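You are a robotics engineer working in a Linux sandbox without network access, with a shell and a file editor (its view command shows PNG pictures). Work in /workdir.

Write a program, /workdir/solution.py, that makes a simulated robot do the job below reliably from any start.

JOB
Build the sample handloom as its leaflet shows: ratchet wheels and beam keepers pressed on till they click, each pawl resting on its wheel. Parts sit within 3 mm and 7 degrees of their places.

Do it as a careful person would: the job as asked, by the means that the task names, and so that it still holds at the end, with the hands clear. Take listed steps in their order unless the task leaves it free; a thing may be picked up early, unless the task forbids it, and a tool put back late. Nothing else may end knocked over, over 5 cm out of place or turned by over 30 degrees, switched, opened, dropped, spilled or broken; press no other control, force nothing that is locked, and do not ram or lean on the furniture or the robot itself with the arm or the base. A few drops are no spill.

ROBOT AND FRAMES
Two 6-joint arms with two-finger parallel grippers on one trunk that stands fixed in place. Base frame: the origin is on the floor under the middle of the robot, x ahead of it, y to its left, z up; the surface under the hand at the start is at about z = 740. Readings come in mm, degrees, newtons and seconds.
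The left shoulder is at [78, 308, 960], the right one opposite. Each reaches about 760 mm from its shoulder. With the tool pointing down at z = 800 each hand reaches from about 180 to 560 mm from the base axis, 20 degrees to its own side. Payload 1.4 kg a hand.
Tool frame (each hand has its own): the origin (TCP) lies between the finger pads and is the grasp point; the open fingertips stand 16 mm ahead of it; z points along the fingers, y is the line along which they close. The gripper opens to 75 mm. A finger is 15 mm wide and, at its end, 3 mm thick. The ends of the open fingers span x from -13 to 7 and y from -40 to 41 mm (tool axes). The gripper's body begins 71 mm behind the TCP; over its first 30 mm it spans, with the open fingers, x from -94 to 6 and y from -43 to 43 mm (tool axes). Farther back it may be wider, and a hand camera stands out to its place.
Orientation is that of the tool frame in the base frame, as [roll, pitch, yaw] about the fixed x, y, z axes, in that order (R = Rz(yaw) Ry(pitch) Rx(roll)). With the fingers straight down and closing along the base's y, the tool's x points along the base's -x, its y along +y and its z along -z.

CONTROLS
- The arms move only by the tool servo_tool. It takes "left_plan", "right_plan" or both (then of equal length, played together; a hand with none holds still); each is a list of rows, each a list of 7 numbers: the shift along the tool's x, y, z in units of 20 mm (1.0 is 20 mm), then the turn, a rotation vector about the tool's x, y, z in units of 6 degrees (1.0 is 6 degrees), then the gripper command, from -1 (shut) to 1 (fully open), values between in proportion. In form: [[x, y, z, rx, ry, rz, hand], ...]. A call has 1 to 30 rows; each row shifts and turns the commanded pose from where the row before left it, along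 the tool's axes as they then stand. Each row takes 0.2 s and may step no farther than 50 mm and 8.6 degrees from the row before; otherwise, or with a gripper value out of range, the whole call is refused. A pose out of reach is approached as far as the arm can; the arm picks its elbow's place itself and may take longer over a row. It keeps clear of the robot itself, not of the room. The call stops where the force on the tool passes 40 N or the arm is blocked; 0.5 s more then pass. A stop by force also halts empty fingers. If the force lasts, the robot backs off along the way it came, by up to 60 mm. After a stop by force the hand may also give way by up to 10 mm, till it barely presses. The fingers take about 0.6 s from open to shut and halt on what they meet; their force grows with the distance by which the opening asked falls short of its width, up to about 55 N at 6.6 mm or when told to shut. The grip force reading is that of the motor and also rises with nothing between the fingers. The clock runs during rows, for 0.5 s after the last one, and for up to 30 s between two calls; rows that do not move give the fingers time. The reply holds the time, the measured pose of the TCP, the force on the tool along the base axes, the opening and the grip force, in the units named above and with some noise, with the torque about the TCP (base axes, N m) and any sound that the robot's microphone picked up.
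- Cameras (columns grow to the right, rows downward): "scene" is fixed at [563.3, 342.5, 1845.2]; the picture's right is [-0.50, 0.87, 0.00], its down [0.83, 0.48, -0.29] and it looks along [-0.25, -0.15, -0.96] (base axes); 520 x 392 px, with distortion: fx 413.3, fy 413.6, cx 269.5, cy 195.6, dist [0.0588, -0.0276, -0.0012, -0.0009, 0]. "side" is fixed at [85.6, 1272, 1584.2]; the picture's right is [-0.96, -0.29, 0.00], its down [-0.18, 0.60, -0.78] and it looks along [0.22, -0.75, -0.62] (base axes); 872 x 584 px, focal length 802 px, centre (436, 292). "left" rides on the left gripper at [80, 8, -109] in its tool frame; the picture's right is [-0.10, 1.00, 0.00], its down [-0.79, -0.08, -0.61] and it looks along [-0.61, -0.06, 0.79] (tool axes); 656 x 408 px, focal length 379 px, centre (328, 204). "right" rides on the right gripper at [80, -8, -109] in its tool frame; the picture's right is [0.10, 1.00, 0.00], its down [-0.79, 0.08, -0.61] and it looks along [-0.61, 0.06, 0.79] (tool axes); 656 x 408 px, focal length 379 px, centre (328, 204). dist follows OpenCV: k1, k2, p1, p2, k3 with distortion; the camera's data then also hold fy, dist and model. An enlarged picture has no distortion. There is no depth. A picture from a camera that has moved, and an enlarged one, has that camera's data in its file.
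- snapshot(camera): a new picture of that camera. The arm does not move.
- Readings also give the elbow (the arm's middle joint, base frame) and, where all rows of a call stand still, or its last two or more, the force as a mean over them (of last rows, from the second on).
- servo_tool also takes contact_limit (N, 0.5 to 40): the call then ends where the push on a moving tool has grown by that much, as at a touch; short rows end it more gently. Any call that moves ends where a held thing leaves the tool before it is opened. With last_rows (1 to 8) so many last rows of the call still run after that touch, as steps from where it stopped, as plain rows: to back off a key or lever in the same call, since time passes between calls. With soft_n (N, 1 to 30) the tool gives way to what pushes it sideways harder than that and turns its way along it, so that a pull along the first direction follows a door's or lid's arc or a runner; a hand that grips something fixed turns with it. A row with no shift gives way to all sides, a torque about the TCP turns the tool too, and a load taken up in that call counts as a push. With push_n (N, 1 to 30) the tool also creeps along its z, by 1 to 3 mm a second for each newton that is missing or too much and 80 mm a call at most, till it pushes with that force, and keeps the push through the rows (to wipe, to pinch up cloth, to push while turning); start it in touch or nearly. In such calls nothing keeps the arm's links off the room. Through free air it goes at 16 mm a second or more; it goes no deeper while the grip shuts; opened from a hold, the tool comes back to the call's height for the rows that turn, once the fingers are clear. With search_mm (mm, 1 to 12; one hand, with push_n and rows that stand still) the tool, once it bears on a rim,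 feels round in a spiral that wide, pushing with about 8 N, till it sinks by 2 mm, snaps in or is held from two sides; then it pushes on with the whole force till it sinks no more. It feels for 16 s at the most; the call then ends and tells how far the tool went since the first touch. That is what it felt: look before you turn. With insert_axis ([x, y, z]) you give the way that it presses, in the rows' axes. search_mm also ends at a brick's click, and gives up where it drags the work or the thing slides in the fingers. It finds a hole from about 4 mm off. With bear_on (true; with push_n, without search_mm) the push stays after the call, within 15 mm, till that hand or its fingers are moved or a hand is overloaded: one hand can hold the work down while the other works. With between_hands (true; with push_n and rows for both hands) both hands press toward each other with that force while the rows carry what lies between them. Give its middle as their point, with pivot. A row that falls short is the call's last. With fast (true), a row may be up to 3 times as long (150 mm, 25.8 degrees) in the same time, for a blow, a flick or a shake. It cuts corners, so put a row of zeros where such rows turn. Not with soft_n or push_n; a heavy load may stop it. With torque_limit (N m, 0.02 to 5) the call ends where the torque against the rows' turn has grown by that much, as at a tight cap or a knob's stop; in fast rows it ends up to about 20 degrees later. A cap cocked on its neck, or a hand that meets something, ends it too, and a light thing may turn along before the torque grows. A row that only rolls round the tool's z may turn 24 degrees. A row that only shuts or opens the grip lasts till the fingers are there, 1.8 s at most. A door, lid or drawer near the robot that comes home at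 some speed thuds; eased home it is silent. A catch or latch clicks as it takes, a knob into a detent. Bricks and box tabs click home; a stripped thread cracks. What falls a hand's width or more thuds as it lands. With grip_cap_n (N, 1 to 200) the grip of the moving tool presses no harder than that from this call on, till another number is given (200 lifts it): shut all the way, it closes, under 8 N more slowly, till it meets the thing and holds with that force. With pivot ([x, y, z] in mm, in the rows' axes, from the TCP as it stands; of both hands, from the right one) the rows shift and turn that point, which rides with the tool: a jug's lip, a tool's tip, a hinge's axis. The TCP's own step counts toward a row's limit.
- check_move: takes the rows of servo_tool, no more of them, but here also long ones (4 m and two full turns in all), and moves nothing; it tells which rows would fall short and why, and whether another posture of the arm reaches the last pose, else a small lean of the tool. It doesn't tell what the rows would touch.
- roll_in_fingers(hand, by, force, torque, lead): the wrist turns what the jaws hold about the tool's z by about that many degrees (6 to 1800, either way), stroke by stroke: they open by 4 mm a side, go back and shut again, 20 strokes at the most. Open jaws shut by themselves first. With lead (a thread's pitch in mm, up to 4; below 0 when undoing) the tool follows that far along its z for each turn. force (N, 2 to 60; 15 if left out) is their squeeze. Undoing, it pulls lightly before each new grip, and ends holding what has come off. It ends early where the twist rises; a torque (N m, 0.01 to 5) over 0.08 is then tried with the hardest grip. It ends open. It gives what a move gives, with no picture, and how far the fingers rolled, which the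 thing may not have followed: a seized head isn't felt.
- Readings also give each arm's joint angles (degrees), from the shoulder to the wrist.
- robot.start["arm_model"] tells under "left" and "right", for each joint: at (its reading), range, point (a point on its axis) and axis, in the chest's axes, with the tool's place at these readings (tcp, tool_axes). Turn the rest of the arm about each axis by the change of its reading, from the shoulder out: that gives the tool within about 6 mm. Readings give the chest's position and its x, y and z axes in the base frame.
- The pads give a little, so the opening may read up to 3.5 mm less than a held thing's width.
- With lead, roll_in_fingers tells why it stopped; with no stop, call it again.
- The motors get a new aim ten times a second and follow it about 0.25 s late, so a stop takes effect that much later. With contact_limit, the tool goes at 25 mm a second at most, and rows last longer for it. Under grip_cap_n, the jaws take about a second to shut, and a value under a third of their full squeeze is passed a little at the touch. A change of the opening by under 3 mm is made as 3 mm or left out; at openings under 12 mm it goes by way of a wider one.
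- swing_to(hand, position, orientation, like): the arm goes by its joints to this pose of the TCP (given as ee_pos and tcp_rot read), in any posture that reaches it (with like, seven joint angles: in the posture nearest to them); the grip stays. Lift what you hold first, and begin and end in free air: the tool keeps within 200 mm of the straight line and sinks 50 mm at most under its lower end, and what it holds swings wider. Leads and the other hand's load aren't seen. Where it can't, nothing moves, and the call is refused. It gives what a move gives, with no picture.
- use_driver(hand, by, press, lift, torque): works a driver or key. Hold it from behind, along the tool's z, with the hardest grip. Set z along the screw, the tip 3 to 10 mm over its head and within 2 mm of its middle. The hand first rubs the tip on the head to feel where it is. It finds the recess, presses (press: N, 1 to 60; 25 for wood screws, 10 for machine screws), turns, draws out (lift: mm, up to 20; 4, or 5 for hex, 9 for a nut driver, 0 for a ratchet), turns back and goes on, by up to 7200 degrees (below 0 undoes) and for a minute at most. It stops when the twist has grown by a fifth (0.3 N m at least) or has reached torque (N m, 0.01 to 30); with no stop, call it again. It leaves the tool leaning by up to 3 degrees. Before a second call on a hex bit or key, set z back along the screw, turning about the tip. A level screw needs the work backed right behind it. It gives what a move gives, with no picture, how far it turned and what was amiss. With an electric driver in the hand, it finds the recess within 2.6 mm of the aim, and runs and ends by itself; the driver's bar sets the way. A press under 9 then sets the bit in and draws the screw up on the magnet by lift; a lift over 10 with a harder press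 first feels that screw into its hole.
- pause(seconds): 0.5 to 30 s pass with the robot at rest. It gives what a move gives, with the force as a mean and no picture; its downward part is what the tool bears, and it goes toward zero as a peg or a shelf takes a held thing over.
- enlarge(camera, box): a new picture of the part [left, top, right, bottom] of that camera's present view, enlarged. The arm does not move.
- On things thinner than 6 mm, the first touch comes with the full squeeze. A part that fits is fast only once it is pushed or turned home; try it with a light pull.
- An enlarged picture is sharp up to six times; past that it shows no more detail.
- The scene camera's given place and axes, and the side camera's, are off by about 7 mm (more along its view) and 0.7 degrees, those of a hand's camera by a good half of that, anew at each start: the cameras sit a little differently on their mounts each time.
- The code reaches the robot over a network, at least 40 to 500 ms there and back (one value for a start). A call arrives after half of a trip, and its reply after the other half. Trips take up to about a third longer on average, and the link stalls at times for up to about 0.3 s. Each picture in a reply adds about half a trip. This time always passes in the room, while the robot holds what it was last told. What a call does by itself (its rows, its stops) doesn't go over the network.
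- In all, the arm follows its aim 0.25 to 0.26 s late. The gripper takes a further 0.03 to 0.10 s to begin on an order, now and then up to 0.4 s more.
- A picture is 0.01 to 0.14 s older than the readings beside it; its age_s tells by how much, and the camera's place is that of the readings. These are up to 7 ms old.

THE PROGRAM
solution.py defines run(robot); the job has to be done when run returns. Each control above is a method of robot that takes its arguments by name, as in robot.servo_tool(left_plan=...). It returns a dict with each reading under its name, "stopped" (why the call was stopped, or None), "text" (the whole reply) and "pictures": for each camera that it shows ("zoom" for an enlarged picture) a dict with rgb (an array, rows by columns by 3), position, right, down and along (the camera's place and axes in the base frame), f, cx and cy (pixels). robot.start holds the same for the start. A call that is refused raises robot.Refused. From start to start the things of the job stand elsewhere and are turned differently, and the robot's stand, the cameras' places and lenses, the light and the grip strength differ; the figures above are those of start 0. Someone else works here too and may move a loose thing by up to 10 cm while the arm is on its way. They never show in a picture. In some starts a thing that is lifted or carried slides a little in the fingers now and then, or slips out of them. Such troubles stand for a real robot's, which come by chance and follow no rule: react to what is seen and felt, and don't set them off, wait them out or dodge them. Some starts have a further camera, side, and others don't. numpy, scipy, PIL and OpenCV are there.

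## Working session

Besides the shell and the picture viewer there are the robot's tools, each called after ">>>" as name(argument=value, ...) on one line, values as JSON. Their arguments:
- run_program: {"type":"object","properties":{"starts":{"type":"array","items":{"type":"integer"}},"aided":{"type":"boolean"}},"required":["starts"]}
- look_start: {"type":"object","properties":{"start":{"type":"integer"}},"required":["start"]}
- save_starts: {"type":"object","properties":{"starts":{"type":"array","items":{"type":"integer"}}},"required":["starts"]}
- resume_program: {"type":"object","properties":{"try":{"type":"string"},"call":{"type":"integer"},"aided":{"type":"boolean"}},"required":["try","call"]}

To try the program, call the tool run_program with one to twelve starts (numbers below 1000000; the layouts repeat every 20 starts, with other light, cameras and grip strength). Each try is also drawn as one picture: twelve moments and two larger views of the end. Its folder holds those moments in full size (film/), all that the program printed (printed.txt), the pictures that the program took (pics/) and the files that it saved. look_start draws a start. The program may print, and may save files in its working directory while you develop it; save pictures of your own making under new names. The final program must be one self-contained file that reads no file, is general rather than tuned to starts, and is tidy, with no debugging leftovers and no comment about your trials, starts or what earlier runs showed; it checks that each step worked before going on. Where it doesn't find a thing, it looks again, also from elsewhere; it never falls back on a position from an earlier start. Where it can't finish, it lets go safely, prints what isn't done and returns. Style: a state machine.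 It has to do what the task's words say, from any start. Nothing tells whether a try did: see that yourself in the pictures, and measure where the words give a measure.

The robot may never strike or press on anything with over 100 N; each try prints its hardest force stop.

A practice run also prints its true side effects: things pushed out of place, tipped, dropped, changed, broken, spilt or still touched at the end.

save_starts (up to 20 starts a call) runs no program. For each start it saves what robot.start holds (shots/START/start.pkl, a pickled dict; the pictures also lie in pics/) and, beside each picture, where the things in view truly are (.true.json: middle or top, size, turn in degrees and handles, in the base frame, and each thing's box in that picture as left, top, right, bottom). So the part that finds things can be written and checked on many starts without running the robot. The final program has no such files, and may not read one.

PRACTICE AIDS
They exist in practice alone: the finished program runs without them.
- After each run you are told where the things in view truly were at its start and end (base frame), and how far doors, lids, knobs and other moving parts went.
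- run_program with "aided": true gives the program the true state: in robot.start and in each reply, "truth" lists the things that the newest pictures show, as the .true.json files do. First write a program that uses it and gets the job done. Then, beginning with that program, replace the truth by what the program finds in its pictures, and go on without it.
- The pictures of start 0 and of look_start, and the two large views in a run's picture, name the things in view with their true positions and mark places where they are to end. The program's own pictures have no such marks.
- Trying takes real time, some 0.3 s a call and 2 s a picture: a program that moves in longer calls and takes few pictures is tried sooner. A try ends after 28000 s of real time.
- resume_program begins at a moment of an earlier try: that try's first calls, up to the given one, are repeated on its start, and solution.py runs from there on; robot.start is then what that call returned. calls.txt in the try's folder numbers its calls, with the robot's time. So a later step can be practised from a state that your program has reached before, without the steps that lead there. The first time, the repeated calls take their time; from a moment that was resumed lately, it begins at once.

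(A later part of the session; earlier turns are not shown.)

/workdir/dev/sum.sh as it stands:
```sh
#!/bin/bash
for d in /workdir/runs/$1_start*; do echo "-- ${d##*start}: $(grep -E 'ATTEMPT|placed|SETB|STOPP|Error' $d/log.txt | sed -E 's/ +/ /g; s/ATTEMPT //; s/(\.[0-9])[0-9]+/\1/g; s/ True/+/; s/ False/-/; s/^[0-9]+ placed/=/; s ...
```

>>> run_program(starts=[40,43,44,45,47,48,50,52,55,57,58,59])

```text
start 40: the program ran to its end; ended at 2308 s after 1545 calls; force stops 0; side effects: none; picture: runs/049_start40/film.png
truly, at the start (base frame, mm): loom base middle [345.0, 172.0, 751.0], turned -89.0 degrees; pinned loom side middle [328.0, 560.0, 801.0], turned 3.0 degrees; cross rail middle [330.0, 512.0, 771.0], turned 3.0 degrees; cloth beam middle [358.0, -59.0, 772.0], turned -93.0 degrees; pawl middle [380.0, -223.0, 751.0], turned -3.0 degrees; heddle post middle [215.0, 397.0, 804.0], turned -87.0 degrees; plain loom side middle [325.0, 614.0, 801.0], turned 3.0 degrees; cross rail middle [333.0, 470.0, 771.0], turned 3.0 degrees; warp beam middle [355.0, -123.0, 772.0], turned -93.0 degrees; pawl middle [458.0, -227.0, 751.0], turned -3.0 degrees; heddle post middle [459.0, 411.0, 804.0], turned -87.0 degrees; heddle middle [335.0, 428.0, 794.0], turned 3.0 degrees; sample shuttle middle [352.0, -171.0, 755.0], turned -93.0 degrees; beam keeper middle [201.0, -278.0, 760.0], turned 171.0 degrees; beam keeper middle [312.0, -267.0, 764.0], turned -3.0 degrees; beam keeper middle [356.0, -289.0, 765.0], turned -3.0 degrees
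truly, at the end (base frame, mm): loom base middle [346.0, 172.0, 751.0], turned -89.0 degrees; pinned loom side middle [251.0, 171.0, 800.0], turned -89.0 degrees; cross rail middle [343.0, 301.0, 814.0], turned 1.0 degrees; cloth beam middle [345.0, 258.0, 803.0], turned -89.0 degrees; pawl middle [242.0, 236.0, 831.0], turned 91.0 degrees; heddle post middle [410.0, 173.0, 800.0], turned -89.0 degrees; plain loom side middle [431.0, 174.0, 800.0], turned -89.0 degrees; cross rail middle [348.0, 45.0, 814.0], turned 1.0 degrees; warp beam middle [348.0, 88.0, 803.0], turned -89.0 degrees; pawl middle [247.0, 106.0, 830.0], turned -89.0 degrees; heddle post middle [282.0, 171.0, 800.0], turned 91.0 degrees; heddle middle [346.0, 172.0, 830.0], turned 1.0 degrees; sample shuttle middle [346.0, 208.0, 851.0], turned -89.0 degrees; beam keeper middle [259.0, 256.0, 826.0], turned 91.0 degrees; beam keeper middle [262.0, 86.0, 826.0], turned 91.0 degrees; beam keeper middle [429.0, 259.0, 826.0], turned -89.0 degrees
Setback: the keeper is not where it was.
Setback: the keeper does not click.
Setback: the keeper is not where it was.
The loom is built.

start 43: the program ran to its end; ended at 1139 s after 804 calls; force stops 0; side effects: sampler wheel0 is still touched; sampler side0 is still touched; picture: runs/049_start43/film.png
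truly, at the start (base frame, mm): loom base middle [343.0, 245.0, 751.0], turned -175.0 degrees; pinned loom side middle [336.0, 660.0, 801.0], turned -9.0 degrees; cross rail middle [328.0, 612.0, 771.0], turned -9.0 degrees; cloth beam middle [375.0, 45.0, 772.0], turned -98.0 degrees; pawl middle [384.0, -120.0, 751.0], turned -8.0 degrees; heddle post middle [190.0, 526.0, 804.0], turned -99.0 degrees; plain loom side middle [345.0, 713.0, 801.0], turned -9.0 degrees; cross rail middle [321.0, 571.0, 771.0], turned -9.0 degrees; warp beam middle [367.0, -18.0, 772.0], turned -98.0 degrees; pawl middle [462.0, -130.0, 751.0], turned -8.0 degrees; heddle post middle [431.0, 486.0, 804.0], turned -99.0 degrees; heddle middle [314.0, 530.0, 794.0], turned -9.0 degrees; sample shuttle middle [360.0, -66.0, 755.0], turned -98.0 degrees; beam keeper middle [243.0, -149.0, 764.0], turned -8.0 degrees; beam keeper middle [313.0, -158.0, 764.0], turned -8.0 degrees; beam keeper middle [382.0, -168.0, 764.0], turned -8.0 degrees
truly, at the end (base frame, mm): loom base middle [343.0, 245.0, 751.0], turned -175.0 degrees; pinned loom side middle [351.0, 151.0, 801.0], turned 5.0 degrees; cross rail middle [215.0, 234.0, 814.0], turned -85.0 degrees; cloth beam middle [259.0, 237.0, 803.0], turned 5.0 degrees; pawl middle [384.0, -120.0, 751.0], turned -7.0 degrees; heddle post middle [338.0, 309.0, 800.0], turned 5.0 degrees; plain loom side middle [335.0, 330.0, 800.0], turned 5.0 degrees; cross rail middle [470.0, 256.0, 814.0], turned 95.0 degrees; warp beam middle [428.0, 253.0, 803.0], turned 5.0 degrees; pawl middle [462.0, -130.0, 751.0], turned -8.0 degrees; heddle post middle [349.0, 181.0, 800.0], turned -175.0 degrees; heddle middle [314.0, 529.0, 794.0], turned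 -9.0 degrees; sample shuttle middle [360.0, -66.0, 755.0], turned -97.0 degrees; beam keeper middle [243.0, -149.0, 764.0], turned -7.0 degrees; beam keeper middle [313.0, -159.0, 764.0], turned -7.0 degrees; beam keeper middle [382.0, -168.0, 764.0], turned -7.0 degrees
Setback: the right arm was stopped: stopped in row 10 (right hand): the arm was blocked (hand on something outside); the commanded pose is now the measured one.
Setback: the right arm was stopped: stopped in row 10 (right hand): the arm was blocked (hand on something outside); the commanded pose is now the measured one.
Setback: the right arm was stopped: stopped in row 6 (right hand): the arm was blocked; the commanded pose is now the measured one.
Setback: the right arm was stopped: stopped in row 6 (right hand): the arm was blocked; the commanded pose is now the measured one.
Setback: the right arm was stopped: stopped in row 10 (right hand): the arm was blocked (hand on something outside); the commanded pose is now the measured one.

start 44: the program ran to its end; ended at 2454 s after 1525 calls; force stops 0; side effects: none; picture: runs/049_start44/film.png
truly, at the start (base frame, mm): loom base middle [420.0, 212.0, 751.0], turned -89.0 degrees; pinned loom side middle [393.0, 600.0, 801.0], turned -5.0 degrees; cross rail middle [389.0, 552.0, 771.0], turned -5.0 degrees; cloth beam middle [389.0, -33.0, 772.0], turned -88.0 degrees; pawl middle [427.0, -194.0, 751.0], turned 2.0 degrees; heddle post middle [259.0, 454.0, 804.0], turned -95.0 degrees; plain loom side middle [397.0, 653.0, 801.0], turned -5.0 degrees; cross rail middle [386.0, 510.0, 771.0], turned -5.0 degrees; warp beam middle [392.0, -97.0, 772.0], turned -88.0 degrees; pawl middle [505.0, -190.0, 751.0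], turned 2.0 degrees; heddle post middle [502.0, 434.0, 804.0], turned -95.0 degrees; heddle middle [382.0, 468.0, 794.0], turned -5.0 degrees; sample shuttle middle [393.0, -145.0, 755.0], turned -88.0 degrees; beam keeper middle [293.0, -247.0, 764.0], turned 2.0 degrees; beam keeper middle [363.0, -244.0, 764.0], turned 2.0 degrees; beam keeper middle [433.0, -241.0, 764.0], turned 2.0 degrees
truly, at the end (base frame, mm): loom base middle [421.0, 212.0, 751.0], turned -89.0 degrees; pinned loom side middle [325.0, 209.0, 800.0], turned -89.0 degrees; cross rail middle [417.0, 339.0, 814.0], turned 1.0 degrees; cloth beam middle [419.0, 296.0, 803.0], turned -88.0 degrees; pawl middle [318.0, 274.0, 831.0], turned 91.0 degrees; heddle post middle [485.0, 213.0, 800.0], turned -89.0 degrees; plain loom side middle [505.0, 213.0, 800.0], turned -89.0 degrees; cross rail middle [423.0, 84.0, 814.0], turned 1.0 degrees; warp beam middle [423.0, 126.0, 803.0], turned -89.0 degrees; pawl middle [321.0, 144.0, 830.0], turned -89.0 degrees; heddle post middle [357.0, 210.0, 800.0], turned 91.0 degrees; heddle middle [422.0, 211.0, 830.0], turned 2.0 degrees; sample shuttle middle [421.0, 246.0, 851.0], turned -89.0 degrees; beam keeper middle [333.0, 294.0, 826.0], turned -89.0 degrees; beam keeper middle [338.0, 124.0, 826.0], turned 92.0 degrees; beam keeper middle [503.0, 298.0, 826.0], turned -89.0 degrees
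The loom is built.

start 45: the program ran to its end; ended at 1995 s after 1529 calls; force stops 0; side effects: none; picture: runs/049_start45/film.png
truly, at the start (base frame, mm): loom base middle [482.0, 307.0, 751.0], turned -89.0 degrees; pinned loom side middle [438.0, 687.0, 801.0], turned 2.0 degrees; cross rail middle [440.0, 639.0, 771.0], turned 2.0 degrees; cloth beam middle [423.0, 69.0, 772.0], turned -92.0 degrees; pawl middle [447.0, -94.0, 751.0], turned -2.0 degrees; heddle post middle [322.0, 527.0, 804.0], turned -88.0 degrees; plain loom side middle [436.0, 741.0, 801.0], turned 2.0 degrees; cross rail middle [441.0, 597.0, 771.0], turned 2.0 degrees; warp beam middle [421.0, 5.0, 772.0], turned -92.0 degrees; pawl middle [525.0, -96.0, 751.0], turned -2.0 degrees; heddle post middle [565.0, 535.0, 804.0], turned -88.0 degrees; heddle middle [443.0, 555.0, 794.0], turned 2.0 degrees; sample shuttle middle [418.0, -42.0, 755.0], turned -92.0 degrees; beam keeper middle [310.0, -137.0, 764.0], turned -2.0 degrees; beam keeper middle [380.0, -139.0, 764.0], turned -2.0 degrees; beam keeper middle [450.0, -142.0, 764.0], turned -2.0 degrees
truly, at the end (base frame, mm): loom base middle [394.0, 303.0, 751.0], turned -87.0 degrees; pinned loom side middle [299.0, 299.0, 800.0], turned -87.0 degrees; cross rail middle [387.0, 431.0, 814.0], turned 3.0 degrees; cloth beam middle [390.0, 388.0, 803.0], turned -87.0 degrees; pawl middle [290.0, 363.0, 830.0], turned 93.0 degrees; heddle post middle [458.0, 306.0, 800.0], turned -87.0 degrees; plain loom side middle [479.0, 308.0, 800.0], turned -87.0 degrees; cross rail middle [400.0, 175.0, 814.0], turned 3.0 degrees; warp beam middle [398.0, 218.0, 803.0], turned -87.0 degrees; pawl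 middle [297.0, 233.0, 831.0], turned -87.0 degrees; heddle post middle [330.0, 300.0, 800.0], turned 93.0 degrees; heddle middle [394.0, 303.0, 830.0], turned 3.0 degrees; sample shuttle middle [391.0, 338.0, 851.0], turned -87.0 degrees; beam keeper middle [305.0, 384.0, 826.0], turned 93.0 degrees; beam keeper middle [313.0, 214.0, 826.0], turned -88.0 degrees; beam keeper middle [475.0, 393.0, 826.0], turned -87.0 degrees
The loom is built.

start 47: the program ran to its end; ended at 3156 s after 2021 calls; force stops 0; side effects: none; picture: runs/049_start47/film.png
truly, at the start (base frame, mm): loom base middle [372.0, 260.0, 751.0], turned -90.0 degrees; pinned loom side middle [330.0, 644.0, 801.0], turned 3.0 degrees; cross rail middle [332.0, 596.0, 771.0], turned 3.0 degrees; cloth beam middle [355.0, 22.0, 772.0], turned -94.0 degrees; pawl middle [374.0, -142.0, 751.0], turned -4.0 degrees; heddle post middle [215.0, 483.0, 804.0], turned -87.0 degrees; plain loom side middle [328.0, 698.0, 801.0], turned 3.0 degrees; cross rail middle [334.0, 554.0, 771.0], turned 3.0 degrees; warp beam middle [351.0, -42.0, 772.0], turned -94.0 degrees; pawl middle [452.0, -147.0, 751.0], turned -4.0 degrees; heddle post middle [459.0, 494.0, 804.0], turned -87.0 degrees; heddle middle [336.0, 512.0, 794.0], turned 3.0 degrees; sample shuttle middle [347.0, -89.0, 755.0], turned -94.0 degrees; beam keeper middle [214.0, -86.0, 753.0], turned -8.0 degrees; beam keeper middle [305.0, -185.0, 764.0], turned -4.0 degrees; beam keeper middle [375.0, -190.0, 764.0], turned -4.0 degrees
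truly, at the end (base frame, mm): loom base middle [373.0, 260.0, 751.0], turned -90.0 degrees; pinned loom side middle [278.0, 260.0, 800.0], turned -90.0 degrees; cross rail middle [373.0, 387.0, 814.0], turned 0.0 degrees; cloth beam middle [374.0, 345.0, 803.0], turned -90.0 degrees; pawl middle [272.0, 325.0, 830.0], turned 90.0 degrees; heddle post middle [437.0, 260.0, 800.0], turned -90.0 degrees; plain loom side middle [458.0, 259.0, 800.0], turned -90.0 degrees; cross rail middle [372.0, 132.0, 814.0], turned 0.0 degrees; warp beam middle [373.0, 175.0, 803.0], turned -90.0 degrees; pawl middle [273.0, 195.0, 830.0], turned -90.0 degrees; heddle post middle [309.0, 260.0, 800.0], turned 90.0 degrees; heddle middle [373.0, 260.0, 830.0], turned 0.0 degrees; sample shuttle middle [374.0, 295.0, 851.0], turned -90.0 degrees; beam keeper middle [288.0, 345.0, 826.0], turned -91.0 degrees; beam keeper middle [288.0, 175.0, 826.0], turned 90.0 degrees; beam keeper middle [458.0, 344.0, 826.0], turned 89.0 degrees
Setback: the keeper is not where it was.
Setback: the keeper does not click.
The loom is built.

start 48: the program ran to its end; ended at 2087 s after 1504 calls; force stops 0; side effects: none; picture: runs/049_start48/film.png
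truly, at the start (base frame, mm): loom base middle [413.0, 201.0, 751.0], turned -174.0 degrees; pinned loom side middle [352.0, 565.0, 801.0], turned 1.0 degrees; cross rail middle [353.0, 517.0, 771.0], turned 1.0 degrees; cloth beam middle [370.0, -25.0, 772.0], turned -92.0 degrees; pawl middle [395.0, -188.0, 751.0], turned -2.0 degrees; heddle post middle [233.0, 406.0, 804.0], turned -89.0 degrees; plain loom side middle [350.0, 619.0, 801.0], turned 1.0 degrees; cross rail middle [354.0, 475.0, 771.0], turned 1.0 degrees; warp beam middle [368.0, -89.0, 772.0], turned -92.0 degrees; pawl middle [473.0, -190.0, 751.0], turned -2.0 degrees; heddle post middle [477.0, 412.0, 804.0], turned -89.0 degrees; heddle middle [355.0, 433.0, 794.0], turned 1.0 degrees; sample shuttle middle [366.0, -137.0, 755.0], turned -92.0 degrees; beam keeper middle [258.0, -231.0, 764.0], turned -2.0 degrees; beam keeper middle [328.0, -234.0, 764.0], turned -2.0 degrees; beam keeper middle [560.0, -247.0, 747.0], turned -93.0 degrees
truly, at the end (base frame, mm): loom base middle [382.0, 204.0, 751.0], turned -179.0 degrees; pinned loom side middle [384.0, 109.0, 800.0], turned 1.0 degrees; cross rail middle [254.0, 200.0, 814.0], turned -89.0 degrees; cloth beam middle [296.0, 202.0, 803.0], turned 1.0 degrees; pawl middle [319.0, 100.0, 830.0], turned -179.0 degrees; heddle post middle [381.0, 268.0, 800.0], turned 1.0 degrees; plain loom side middle [379.0, 289.0, 800.0], turned 1.0 degrees; cross rail middle [509.0, 206.0, 814.0], turned 91.0 degrees; warp beam middle [466.0, 206.0, 803.0], turned 1.0 degrees; pawl middle [449.0, 105.0, 830.0], turned 1.0 degrees; heddle post middle [383.0, 140.0, 800.0], turned -179.0 degrees; heddle middle [382.0, 203.0, 830.0], turned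 -89.0 degrees; sample shuttle middle [346.0, 203.0, 851.0], turned -179.0 degrees; beam keeper middle [298.0, 117.0, 826.0], turned -179.0 degrees; beam keeper middle [468.0, 121.0, 826.0], turned 1.0 degrees; beam keeper middle [295.0, 287.0, 826.0], turned -178.0 degrees
Setback: the keeper is not where it was.
The loom is built.

start 50: the program ran to its end; ended at 1999 s after 1509 calls; force stops 0; side effects: none; picture: runs/049_start50/film.png
truly, at the start (base frame, mm): loom base middle [343.0, 262.0, 751.0], turned -90.0 degrees; pinned loom side middle [368.0, 643.0, 801.0], turned 0.0 degrees; cross rail middle [368.0, 595.0, 771.0], turned 0.0 degrees; cloth beam middle [353.0, 31.0, 772.0], turned -93.0 degrees; pawl middle [374.0, -133.0, 751.0], turned -3.0 degrees; heddle post middle [245.0, 488.0, 804.0], turned -90.0 degrees; plain loom side middle [368.0, 697.0, 801.0], turned 0.0 degrees; cross rail middle [368.0, 553.0, 771.0], turned 0.0 degrees; warp beam middle [349.0, -33.0, 772.0], turned -93.0 degrees; pawl middle [452.0, -137.0, 751.0], turned -3.0 degrees; heddle post middle [489.0, 487.0, 804.0], turned -90.0 degrees; heddle middle [367.0, 511.0, 794.0], turned 0.0 degrees; sample shuttle middle [346.0, -81.0, 755.0], turned -93.0 degrees; beam keeper middle [236.0, -173.0, 764.0], turned -3.0 degrees; beam keeper middle [306.0, -177.0, 764.0], turned -3.0 degrees; beam keeper middle [375.0, -181.0, 764.0], turned -3.0 degrees
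truly, at the end (base frame, mm): loom base middle [344.0, 262.0, 751.0], turned -90.0 degrees; pinned loom side middle [249.0, 262.0, 800.0], turned -90.0 degrees; cross rail middle [343.0, 389.0, 814.0], turned 0.0 degrees; cloth beam middle [344.0, 347.0, 803.0], turned -90.0 degrees; pawl middle [242.0, 327.0, 831.0], turned 90.0 degrees; heddle post middle [408.0, 262.0, 800.0], turned -90.0 degrees; plain loom side middle [429.0, 262.0, 800.0], turned -90.0 degrees; cross rail middle [343.0, 134.0, 814.0], turned 0.0 degrees; warp beam middle [344.0, 177.0, 803.0], turned -90.0 degrees; pawl middle [242.0, 197.0, 831.0], turned -90.0 degrees; heddle post middle [280.0, 262.0, 800.0], turned 90.0 degrees; heddle middle [344.0, 262.0, 830.0], turned 0.0 degrees; sample shuttle middle [345.0, 297.0, 851.0], turned -90.0 degrees; beam keeper middle [259.0, 347.0, 826.0], turned 90.0 degrees; beam keeper middle [259.0, 177.0, 826.0], turned 90.0 degrees; beam keeper middle [429.0, 347.0, 826.0], turned 90.0 degrees
Setback: the wheel is not in the fingers as it was.
Setback: the wheel is not in the fingers as it was.
The loom is built.

start 52: the program ran to its end; ended at 1948 s after 1199 calls; force stops 0; side effects: none; picture: runs/049_start52/film.png
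truly, at the start (base frame, mm): loom base middle [341.0, 250.0, 751.0], turned -178.0 degrees; pinned loom side middle [305.0, 628.0, 801.0], turned 4.0 degrees; cross rail middle [308.0, 581.0, 771.0], turned 4.0 degrees; cloth beam middle [356.0, 41.0, 772.0], turned -93.0 degrees; pawl middle [378.0, -122.0, 751.0], turned -3.0 degrees; heddle post middle [193.0, 465.0, 804.0], turned -86.0 degrees; plain loom side middle [301.0, 682.0, 801.0], turned 4.0 degrees; cross rail middle [310.0, 539.0, 771.0], turned 4.0 degrees; warp beam middle [353.0, -22.0, 772.0], turned -93.0 degrees; pawl middle [456.0, -126.0, 751.0], turned -3.0 degrees; heddle post middle [436.0, 480.0, 804.0], turned -86.0 degrees; heddle middle [313.0, 497.0, 794.0], turned 4.0 degrees; sample shuttle middle [350.0, -70.0, 755.0], turned -93.0 degrees; beam keeper middle [212.0, -51.0, 753.0], turned -176.0 degrees; beam keeper middle [309.0, -166.0, 764.0], turned -3.0 degrees; beam keeper middle [379.0, -170.0, 764.0], turned -3.0 degrees
truly, at the end (base frame, mm): loom base middle [341.0, 251.0, 751.0], turned -178.0 degrees; pinned loom side middle [345.0, 156.0, 800.0], turned 2.0 degrees; cross rail middle [213.0, 246.0, 814.0], turned -87.0 degrees; cloth beam middle [256.0, 248.0, 803.0], turned 2.0 degrees; pawl middle [414.0, -82.0, 751.0], turned -1.0 degrees; heddle post middle [339.0, 314.0, 800.0], turned 3.0 degrees; plain loom side middle [338.0, 335.0, 800.0], turned 2.0 degrees; cross rail middle [469.0, 255.0, 814.0], turned 92.0 degrees; warp beam middle [426.0, 255.0, 803.0], turned 2.0 degrees; pawl middle [492.0, -82.0, 751.0], turned -1.0 degrees; heddle post middle [344.0, 187.0, 800.0], turned -178.0 degrees; heddle middle [313.0, 497.0, 794.0], turned 4.0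 degrees; sample shuttle middle [383.0, -33.0, 755.0], turned -90.0 degrees; beam keeper middle [260.0, 163.0, 826.0], turned 2.0 degrees; beam keeper middle [430.0, 169.0, 826.0], turned 2.0 degrees; beam keeper middle [418.0, -129.0, 764.0], turned 0.0 degrees
Setback: the keeper is not where it was.
Setback: the way is out of reach.
Setback: the keeper is not where it was.
Setback: the fingers missed the keeper.
Setback: the fingers missed the keeper.
Setback: the keeper is not to be found.
Setback: the keeper is not to be found.

start 55: the program ran to its end; ended at 2306 s after 1583 calls; force stops 0; side effects: none; picture: runs/049_start55/film.png
truly, at the start (base frame, mm): loom base middle [409.0, 261.0, 751.0], turned -93.0 degrees; pinned loom side middle [369.0, 647.0, 801.0], turned -1.0 degrees; cross rail middle [368.0, 599.0, 771.0], turned -1.0 degrees; cloth beam middle [357.0, 28.0, 772.0], turned -86.0 degrees; pawl middle [398.0, -132.0, 751.0], turned 4.0 degrees; heddle post middle [244.0, 494.0, 804.0], turned -91.0 degrees; plain loom side middle [371.0, 701.0, 801.0], turned -1.0 degrees; cross rail middle [367.0, 557.0, 771.0], turned -1.0 degrees; warp beam middle [361.0, -36.0, 772.0], turned -86.0 degrees; pawl middle [476.0, -127.0, 751.0], turned 4.0 degrees; heddle post middle [488.0, 488.0, 804.0], turned -91.0 degrees; heddle middle [366.0, 515.0, 794.0], turned -1.0 degrees; sample shuttle middle [364.0, -84.0, 755.0], turned -86.0 degrees; beam keeper middle [266.0, -189.0, 764.0], turned 4.0 degrees; beam keeper middle [336.0, -184.0, 764.0], turned 4.0 degrees; beam keeper middle [406.0, -180.0, 764.0], turned 4.0 degrees
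truly, at the end (base frame, mm): loom base middle [410.0, 260.0, 751.0], turned -92.0 degrees; pinned loom side middle [315.0, 264.0, 800.0], turned -92.0 degrees; cross rail middle [415.0, 387.0, 814.0], turned -2.0 degrees; cloth beam middle [414.0, 345.0, 803.0], turned -92.0 degrees; pawl middle [312.0, 329.0, 830.0], turned 88.0 degrees; heddle post middle [475.0, 257.0, 800.0], turned -93.0 degrees; plain loom side middle [495.0, 256.0, 800.0], turned -92.0 degrees; cross rail middle [404.0, 132.0, 814.0], turned -2.0 degrees; warp beam middle [407.0, 175.0, 803.0], turned -92.0 degrees; pawl middle [307.0, 199.0, 830.0], turned -92.0 degrees; heddle post middle [347.0, 262.0, 800.0], turned 88.0 degrees; heddle middle [411.0, 260.0, 830.0], turned -2.0 degrees; sample shuttle middle [412.0, 294.0, 851.0], turned -93.0 degrees; beam keeper middle [329.0, 348.0, 826.0], turned 87.0 degrees; beam keeper middle [322.0, 178.0, 826.0], turned 88.0 degrees; beam keeper middle [499.0, 341.0, 826.0], turned -92.0 degrees
Setback: the keeper is not where it was.
The loom is built.

start 57: the program ran to its end; ended at 807 s after 502 calls; force stops 0; side effects: sampler beam0 is still touched; picture: runs/049_start57/film.png
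truly, at the start (base frame, mm): loom base middle [372.0, 260.0, 751.0], turned -90.0 degrees; pinned loom side middle [358.0, 660.0, 801.0], turned -6.0 degrees; cross rail middle [353.0, 612.0, 771.0], turned -6.0 degrees; cloth beam middle [312.0, 24.0, 772.0], turned -85.0 degrees; pawl middle [356.0, -135.0, 751.0], turned 5.0 degrees; heddle post middle [221.0, 516.0, 804.0], turned -96.0 degrees; plain loom side middle [363.0, 714.0, 801.0], turned -6.0 degrees; cross rail middle [349.0, 570.0, 771.0], turned -6.0 degrees; warp beam middle [317.0, -40.0, 772.0], turned -85.0 degrees; pawl middle [433.0, -128.0, 751.0], turned 5.0 degrees; heddle post middle [464.0, 493.0, 804.0], turned -96.0 degrees; heddle middle [345.0, 528.0, 794.0], turned -6.0 degrees; sample shuttle middle [321.0, -88.0, 755.0], turned -85.0 degrees; beam keeper middle [224.0, -194.0, 764.0], turned 5.0 degrees; beam keeper middle [473.0, -173.0, 760.0], turned 119.0 degrees; beam keeper middle [364.0, -183.0, 764.0], turned 5.0 degrees
truly, at the end (base frame, mm): loom base middle [372.0, 260.0, 751.0], turned -90.0 degrees; pinned loom side middle [467.0, 260.0, 800.0], turned 90.0 degrees; cross rail middle [372.0, 132.0, 814.0], turned 0.0 degrees; cloth beam middle [311.0, 26.0, 801.0], turned -85.0 degrees; pawl middle [356.0, -135.0, 751.0], turned 5.0 degrees; heddle post middle [308.0, 260.0, 800.0], turned 90.0 degrees; plain loom side middle [287.0, 260.0, 800.0], turned 90.0 degrees; cross rail middle [373.0, 388.0, 814.0], turned 0.0 degrees; warp beam middle [317.0, -40.0, 772.0], turned -85.0 degrees; pawl middle [433.0, -128.0, 751.0], turned 5.0 degrees; heddle post middle [436.0, 260.0, 800.0], turned -89.0 degrees; heddle middle [345.0, 528.0, 794.0], turned -5.0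 degrees; sample shuttle middle [321.0, -88.0, 755.0], turned -85.0 degrees; beam keeper middle [224.0, -194.0, 764.0], turned 5.0 degrees; beam keeper middle [473.0, -173.0, 760.0], turned 119.0 degrees; beam keeper middle [364.0, -182.0, 764.0], turned 5.0 degrees
Setback: there is no way to bring the cloth beam to its place.
Setback: there is no way to bring the cloth beam to its place.
Setback: there is no way to bring the cloth beam to its place.
Setback: there is no way to bring the cloth beam to its place.
Setback: there is no way to bring the cloth beam to its place.

start 58: the program ran to its end; ended at 1917 s after 1267 calls; force stops 0; side effects: sampler side1 is still touched; picture: runs/049_start58/film.png
truly, at the start (base frame, mm): loom base middle [333.0, 317.0, 751.0], turned -83.0 degrees; pinned loom side middle [360.0, 712.0, 801.0], turned -2.0 degrees; cross rail middle [359.0, 664.0, 771.0], turned -2.0 degrees; cloth beam middle [329.0, 85.0, 772.0], turned -88.0 degrees; pawl middle [365.0, -76.0, 751.0], turned 2.0 degrees; heddle post middle [234.0, 559.0, 804.0], turned -92.0 degrees; plain loom side middle [362.0, 766.0, 801.0], turned -2.0 degrees; cross rail middle [358.0, 622.0, 771.0], turned -2.0 degrees; warp beam middle [331.0, 21.0, 772.0], turned -88.0 degrees; pawl middle [442.0, -74.0, 751.0], turned 2.0 degrees; heddle post middle [478.0, 552.0, 804.0], turned -92.0 degrees; heddle middle [356.0, 580.0, 794.0], turned -2.0 degrees; sample shuttle middle [332.0, -27.0, 755.0], turned -88.0 degrees; beam keeper middle [198.0, -139.0, 759.0], turned 0.0 degrees; beam keeper middle [300.0, -126.0, 764.0], turned 2.0 degrees; beam keeper middle [370.0, -124.0, 764.0], turned 2.0 degrees
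truly, at the end (base frame, mm): loom base middle [332.0, 316.0, 751.0], turned -84.0 degrees; pinned loom side middle [360.0, 712.0, 801.0], turned -2.0 degrees; cross rail middle [359.0, 664.0, 771.0], turned -2.0 degrees; cloth beam middle [329.0, 85.0, 772.0], turned -88.0 degrees; pawl middle [365.0, -76.0, 751.0], turned 2.0 degrees; heddle post middle [234.0, 559.0, 804.0], turned -92.0 degrees; plain loom side middle [242.0, 345.0, 816.0], turned 96.0 degrees; cross rail middle [358.0, 622.0, 771.0], turned -2.0 degrees; warp beam middle [331.0, 21.0, 772.0], turned -88.0 degrees; pawl middle [442.0, -74.0, 751.0], turned 2.0 degrees; heddle post middle [478.0, 552.0, 804.0], turned -92.0 degrees; heddle middle [356.0, 580.0, 794.0], turned -2.0 degrees; sample shuttle middle [332.0, -27.0, 755.0], turned -88.0 degrees; beam keeper middle [198.0, -139.0, 759.0], turned 0.0 degrees; beam keeper middle [300.0, -126.0, 764.0], turned 2.0 degrees; beam keeper middle [370.0, -124.0, 764.0], turned 2.0 degrees
Setback: the right camera does not show the things.
Setback: the hand does not get to the plain side.
Setback: the plain side is not to be found.
Setback: the plain side is not to be found.
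Setback: the plain side is not to be found.
Setback: the plain side does not go in.

start 59: the program ran to its end; ended at 2352 s after 1302 calls; force stops 0; side effects: none; picture: runs/049_start59/film.png
truly, at the start (base frame, mm): loom base middle [401.0, 161.0, 751.0], turned -91.0 degrees; pinned loom side middle [345.0, 552.0, 801.0], turned 0.0 degrees; cross rail middle [345.0, 504.0, 771.0], turned 0.0 degrees; cloth beam middle [314.0, -80.0, 772.0], turned -93.0 degrees; pawl middle [336.0, -243.0, 751.0], turned -3.0 degrees; heddle post middle [224.0, 395.0, 804.0], turned -90.0 degrees; plain loom side middle [345.0, 606.0, 801.0], turned 0.0 degrees; cross rail middle [346.0, 462.0, 771.0], turned 0.0 degrees; warp beam middle [311.0, -144.0, 772.0], turned -93.0 degrees; pawl middle [414.0, -248.0, 751.0], turned -3.0 degrees; heddle post middle [468.0, 396.0, 804.0], turned -90.0 degrees; heddle middle [346.0, 420.0, 794.0], turned 0.0 degrees; sample shuttle middle [308.0, -192.0, 755.0], turned -93.0 degrees; beam keeper middle [198.0, -284.0, 764.0], turned -3.0 degrees; beam keeper middle [268.0, -288.0, 764.0], turned -3.0 degrees; beam keeper middle [176.0, -62.0, 753.0], turned 174.0 degrees
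truly, at the end (base frame, mm): loom base middle [401.0, 161.0, 751.0], turned -91.0 degrees; pinned loom side middle [307.0, 163.0, 800.0], turned -91.0 degrees; cross rail middle [404.0, 289.0, 814.0], turned -1.0 degrees; cloth beam middle [404.0, 247.0, 803.0], turned -91.0 degrees; pawl middle [336.0, -243.0, 751.0], turned -3.0 degrees; heddle post middle [466.0, 159.0, 800.0], turned -91.0 degrees; plain loom side middle [486.0, 160.0, 800.0], turned -91.0 degrees; cross rail middle [399.0, 34.0, 814.0], turned -1.0 degrees; warp beam middle [401.0, 76.0, 803.0], turned -91.0 degrees; pawl middle [414.0, -247.0, 751.0], turned -3.0 degrees; heddle post middle [338.0, 162.0, 800.0], turned 89.0 degrees; heddle middle [346.0, 420.0, 794.0], turned 0.0 degrees; sample shuttle middle [308.0, -192.0, 755.0], turned -93.0 degrees; beam keeper middle [318.0, 248.0, 826.0], turned -91.0 degrees; beam keeper middle [315.0, 78.0, 826.0], turned 89.0 degrees; beam keeper middle [176.0, -62.0, 753.0], turned 174.0 degrees
Setback: the keeper is not where it was.
Setback: the keeper is not where it was.
Setback: there is no way to bring the keeper to its place.
Setback: there is no way to bring the keeper to its place.
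Setback: there is no way to bring the keeper to its place.
Setback: there is no way to bring the keeper to its place.
```

```bash
cd /workdir; cp -r src src_old10; bash dev/sum.sh 049 900 | sed 's/SETBACK the/!/g; s/STOPPED stopped in row/STOP/g'
```

```text
-- 40: 93 plain+= 0.4 0.3;141 pinned+= 0.9 0.3;199 post+= 0.7 0.4;269 post+= 0.7 0.3;324 rail+= 0.6 0.1;380 rail+= 1.4 0.8;430 cloth+= 0.6 0.1;485 warp+= 2.0 0.2;550 wheel+= 1.3 0.4;630 wheel+= 1.6 1.2;661 ! keeper is not where it was;765 keeper+= 0.8 1.4;848 keeper-;871 keeper+;935 ! keeper does not click;993 keeper+= 0.3 1.5;1030 ! keeper is not where it was;1112 keeper+= 0.7 0.5;1210 keeper+= 1.0 2.0;1310 pawl+= 0.4 2.1;1382 pawl+= 0.5 2.4;1444 heddle+= 0.8 0.1;1496 shuttle+= 1.2 1.7;
-- 43: 100 plain+= 1.1 0.2;170 pinned+= 0.8 0.1;274 post-;326 post+= 0.6 0.6;384 post+= 0.3 0.2;440 rail+= 0.5 0.1;512 rail+= 0.2 0.7;568 cloth+= 1.4 0.4;623 warp+= 1.2 0.1;679 STOP 10 (right hand): the arm was blocked (hand on something outside;679 ! right arm was stopped: stopped in row 10 (right hand): the arm was blocked;705 STOP 10 (right hand): the arm was blocked (hand on something outside;705 ! right arm was stopped: stopped in row 10 (right hand): the arm was blocked;739 STOP 6 (right hand): the arm was blocked; the commanded pose is now ;739 ! right arm was stopped: stopped in row 6 (right hand): the arm was blocked;;776 STOP 6 (right hand): the arm was blocked; the commanded pose is now ;776 ! right arm was stopped: stopped in row 6 (right hand): the arm was blocked;;804 ST
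-- 44: 72 plain+= 0.5 0.4;170 pinned+= 1.1 0.1;243 post+= 0.6 0.3;359 post+= 0.5 0.7;419 rail+= 0.1 0.3;543 rail+= 1.6 0.8;607 cloth+= 1.5 0.2;663 warp+= 2.3 0.2;732 wheel+= 0.7 1.4;819 wheel+= 3.0 0.9;910 keeper+= 0.9 0.9;1008 keeper+= 1.3 0.9;1106 keeper+= 1.1 0.1;1202 keeper+= 0.7 1.8;1297 pawl+= 0.4 2.4;1363 pawl+= 1.3 2.4;1434 heddle+= 2.1 0.2;1484 shuttle+= 1.6 2.1;
-- 45: 140 plain+= 1.5 0.3;254 pinned+= 0.8 0.3;322 post+= 0.5 0.4;402 post+= 1.0 0.3;458 rail+= 1.1 0.1;513 rail+= 1.3 0.1;565 cloth+= 0.6 0.2;620 warp+= 1.8 0.2;693 wheel-;724 wheel+= 1.9 2.9;823 wheel+= 0.5 1.6;899 keeper+= 0.7 1.2;976 keeper+= 0.9 0.5;1080 keeper+= 0.8 1.0;1180 keeper+= 0.4 0.2;1279 pawl+= 0.4 1.5;1355 pawl+= 0.4 3.0;1420 heddle+= 0.7 0.5;1475 shuttle+= 0.8 0.6;
-- 47: 87 plain+= 1.2 0.5;173 pinned+= 1.0 0.1;261 post+= 0.7 0.3;382 post-;409 post+= 0.5 0.4;503 rail-;533 rail+= 1.1 0.3;594 rail+= 0.4 0.4;649 cloth+= 0.7 0.2;706 warp+= 1.0 0.2;780 wheel-;810 wheel+= 1.4 1.9;915 wheel+= 0.3 1.3;952 ! keeper is not where it was;1044 keeper+= 0.8 1.3;1121 keeper+= 1.2 1.7;1216 keeper-;1261 keeper-;1304 keeper-;1328 keeper+= 0.5 0.8;1443 keeper-;1484 keeper-;1526 keeper-;1552 keeper+;1619 ! keeper does not click;1680 keeper+= 0.6 0.9;1778 pawl+= 0.5 1.3;1846 pawl+= 0.3 2.7;1911 heddle+= 0.7 0.1;1968 shuttle+= 2.4 3.7;
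-- 48: 113 plain+= 0.5 0.2;178 pinned+= 0.4 0.1;234 post+= 1.1 0.6;292 post+= 0.2 0.8;395 rail+= 1.1 0.6;454 rail+= 0.9 0.4;508 cloth+= 1.5 0.5;562 warp+= 1.4 0.1;639 wheel+= 1.3 5.6;738 wheel+= 1.6 7.4;835 keeper+= 0.7 1.3;921 keeper+= 0.6 0.4;961 ! keeper is not where it was;1052 keeper+= 0.4 2.1;1157 keeper+= 0.3 1.5;1263 pawl+= 0.8 2.0;1341 pawl+= 0.7 3.4;1406 heddle+= 1.0 0.5;1458 shuttle+= 1.2 1.7;
-- 50: 87 plain+= 1.1 0.3;142 pinned+= 0.6 0.5;200 post+= 1.0 1.0;281 post+= 0.4 0.6;335 rail+= 0.2 0.4;430 rail+= 1.0 0.3;482 cloth+= 1.6 0.2;540 warp+= 2.2 0.3;613 wheel+= 2.2 0.5;716 ! wheel is not in the fingers as it was;755 ! wheel is not in the fingers as it was;795 wheel+= 0.9 0.6;875 keeper+= 0.3 0.7;956 keeper+= 0.8 1.7;1058 keeper-;1083 keeper+= 0.5 1.1;1167 keeper+= 1.3 3.0;1265 pawl+= 0.4 2.1;1343 pawl+= 0.4 3.1;1408 heddle+= 1.8 0.5;1453 shuttle+= 1.8 0.7;
-- 52: 88 plain+= 0.6 0.2;133 pinned+= 0.3 0.1;190 post+= 0.4 0.2;244 post+= 0.6 0.2;302 rail+= 0.9 0.6;357 rail+= 1.1 0.2;410 cloth+= 1.3 0.1;467 warp+= 0.5 0.1;538 wheel+= 2.6 1.7;635 wheel+= 2.1 1.5;667 ! keeper is not where it was;798 keeper-;826 keeper+= 0.6 1.1;871 ! way is out of reach;907 keeper+= 0.8 0.5;944 ! keeper is not where it was;983 ! fingers missed the keeper;1013 ! fingers missed the keeper;1104 ! keeper is not to be found;1199 ! keeper is not to be found;
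-- 55: 105 plain+= 1.1 0.2;198 pinned+= 0.6 0.1;244 post+= 0.4 0.1;328 post+= 0.9 0.4;383 rail+= 0.6 0.2;466 rail-;496 rail+= 0.6 0.2;547 cloth+= 0.3 0.2;606 warp+= 0.7 0.1;676 wheel-;706 wheel+= 0.8 4.0;802 wheel+= 2.4 4.4;882 keeper+= 0.4 1.6;964 keeper+= 0.2 1.5;1041 keeper+= 0.6 1.4;1078 ! keeper is not where it was;1253 keeper+= 1.7 2.5;1352 pawl+= 0.5 2.6;1421 pawl+= 0.5 2.8;1495 heddle+= 1.1 0.0;1542 shuttle+= 0.8 1.1;
-- 57: 78 plain+= 1.0 0.3;138 pinned+= 0.8 0.3;230 post+= 0.6 0.5;310 post+= 0.7 0.4;370 rail+= 0.6 0.4;447 rail+= 0.9 0.6;470 !re is no way to bring the cloth to its place;478 !re is no way to bring the cloth to its place;486 !re is no way to bring the cloth to its place;494 !re is no way to bring the cloth to its place;502 !re is no way to bring the cloth to its place;
-- 58: 21 ! right camera does not show the things;63 ! hand does not get to the plain;200 ! plain is not to be found;337 ! plain is not to be found;474 ! plain is not to be found;636 plain-;733 plain-;798 plain-;906 plain-;988 plain-;1081 plain-;1173 plain-;1265 plain-;1267 ! plain does not go in;
-- 59: 93 plain+= 0.9 0.2;168 pinned+= 0.6 0.3;222 post+= 0.9 0.2;340 post+= 0.8 0.3;392 rail+= 1.2 0.4;448 rail+= 1.2 0.3;504 cloth+= 0.7 0.3;554 warp+= 1.7 0.3;624 wheel+= 1.4 4.4;722 wheel-;752 wheel+= 2.4 2.5;847 keeper+= 0.8 1.0;955 keeper+= 0.8 1.1;993 ! keeper is not where it was;1093 keeper+= 0.5 1.1;1130 ! keeper is not where it was;1239 !re is no way to bring the keeper to its place;1260 !re is no way to bring the keeper to its place;1281 !re is no way to bring the keeper to its place;1302 !re is no way to bring the keeper to its place;
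```

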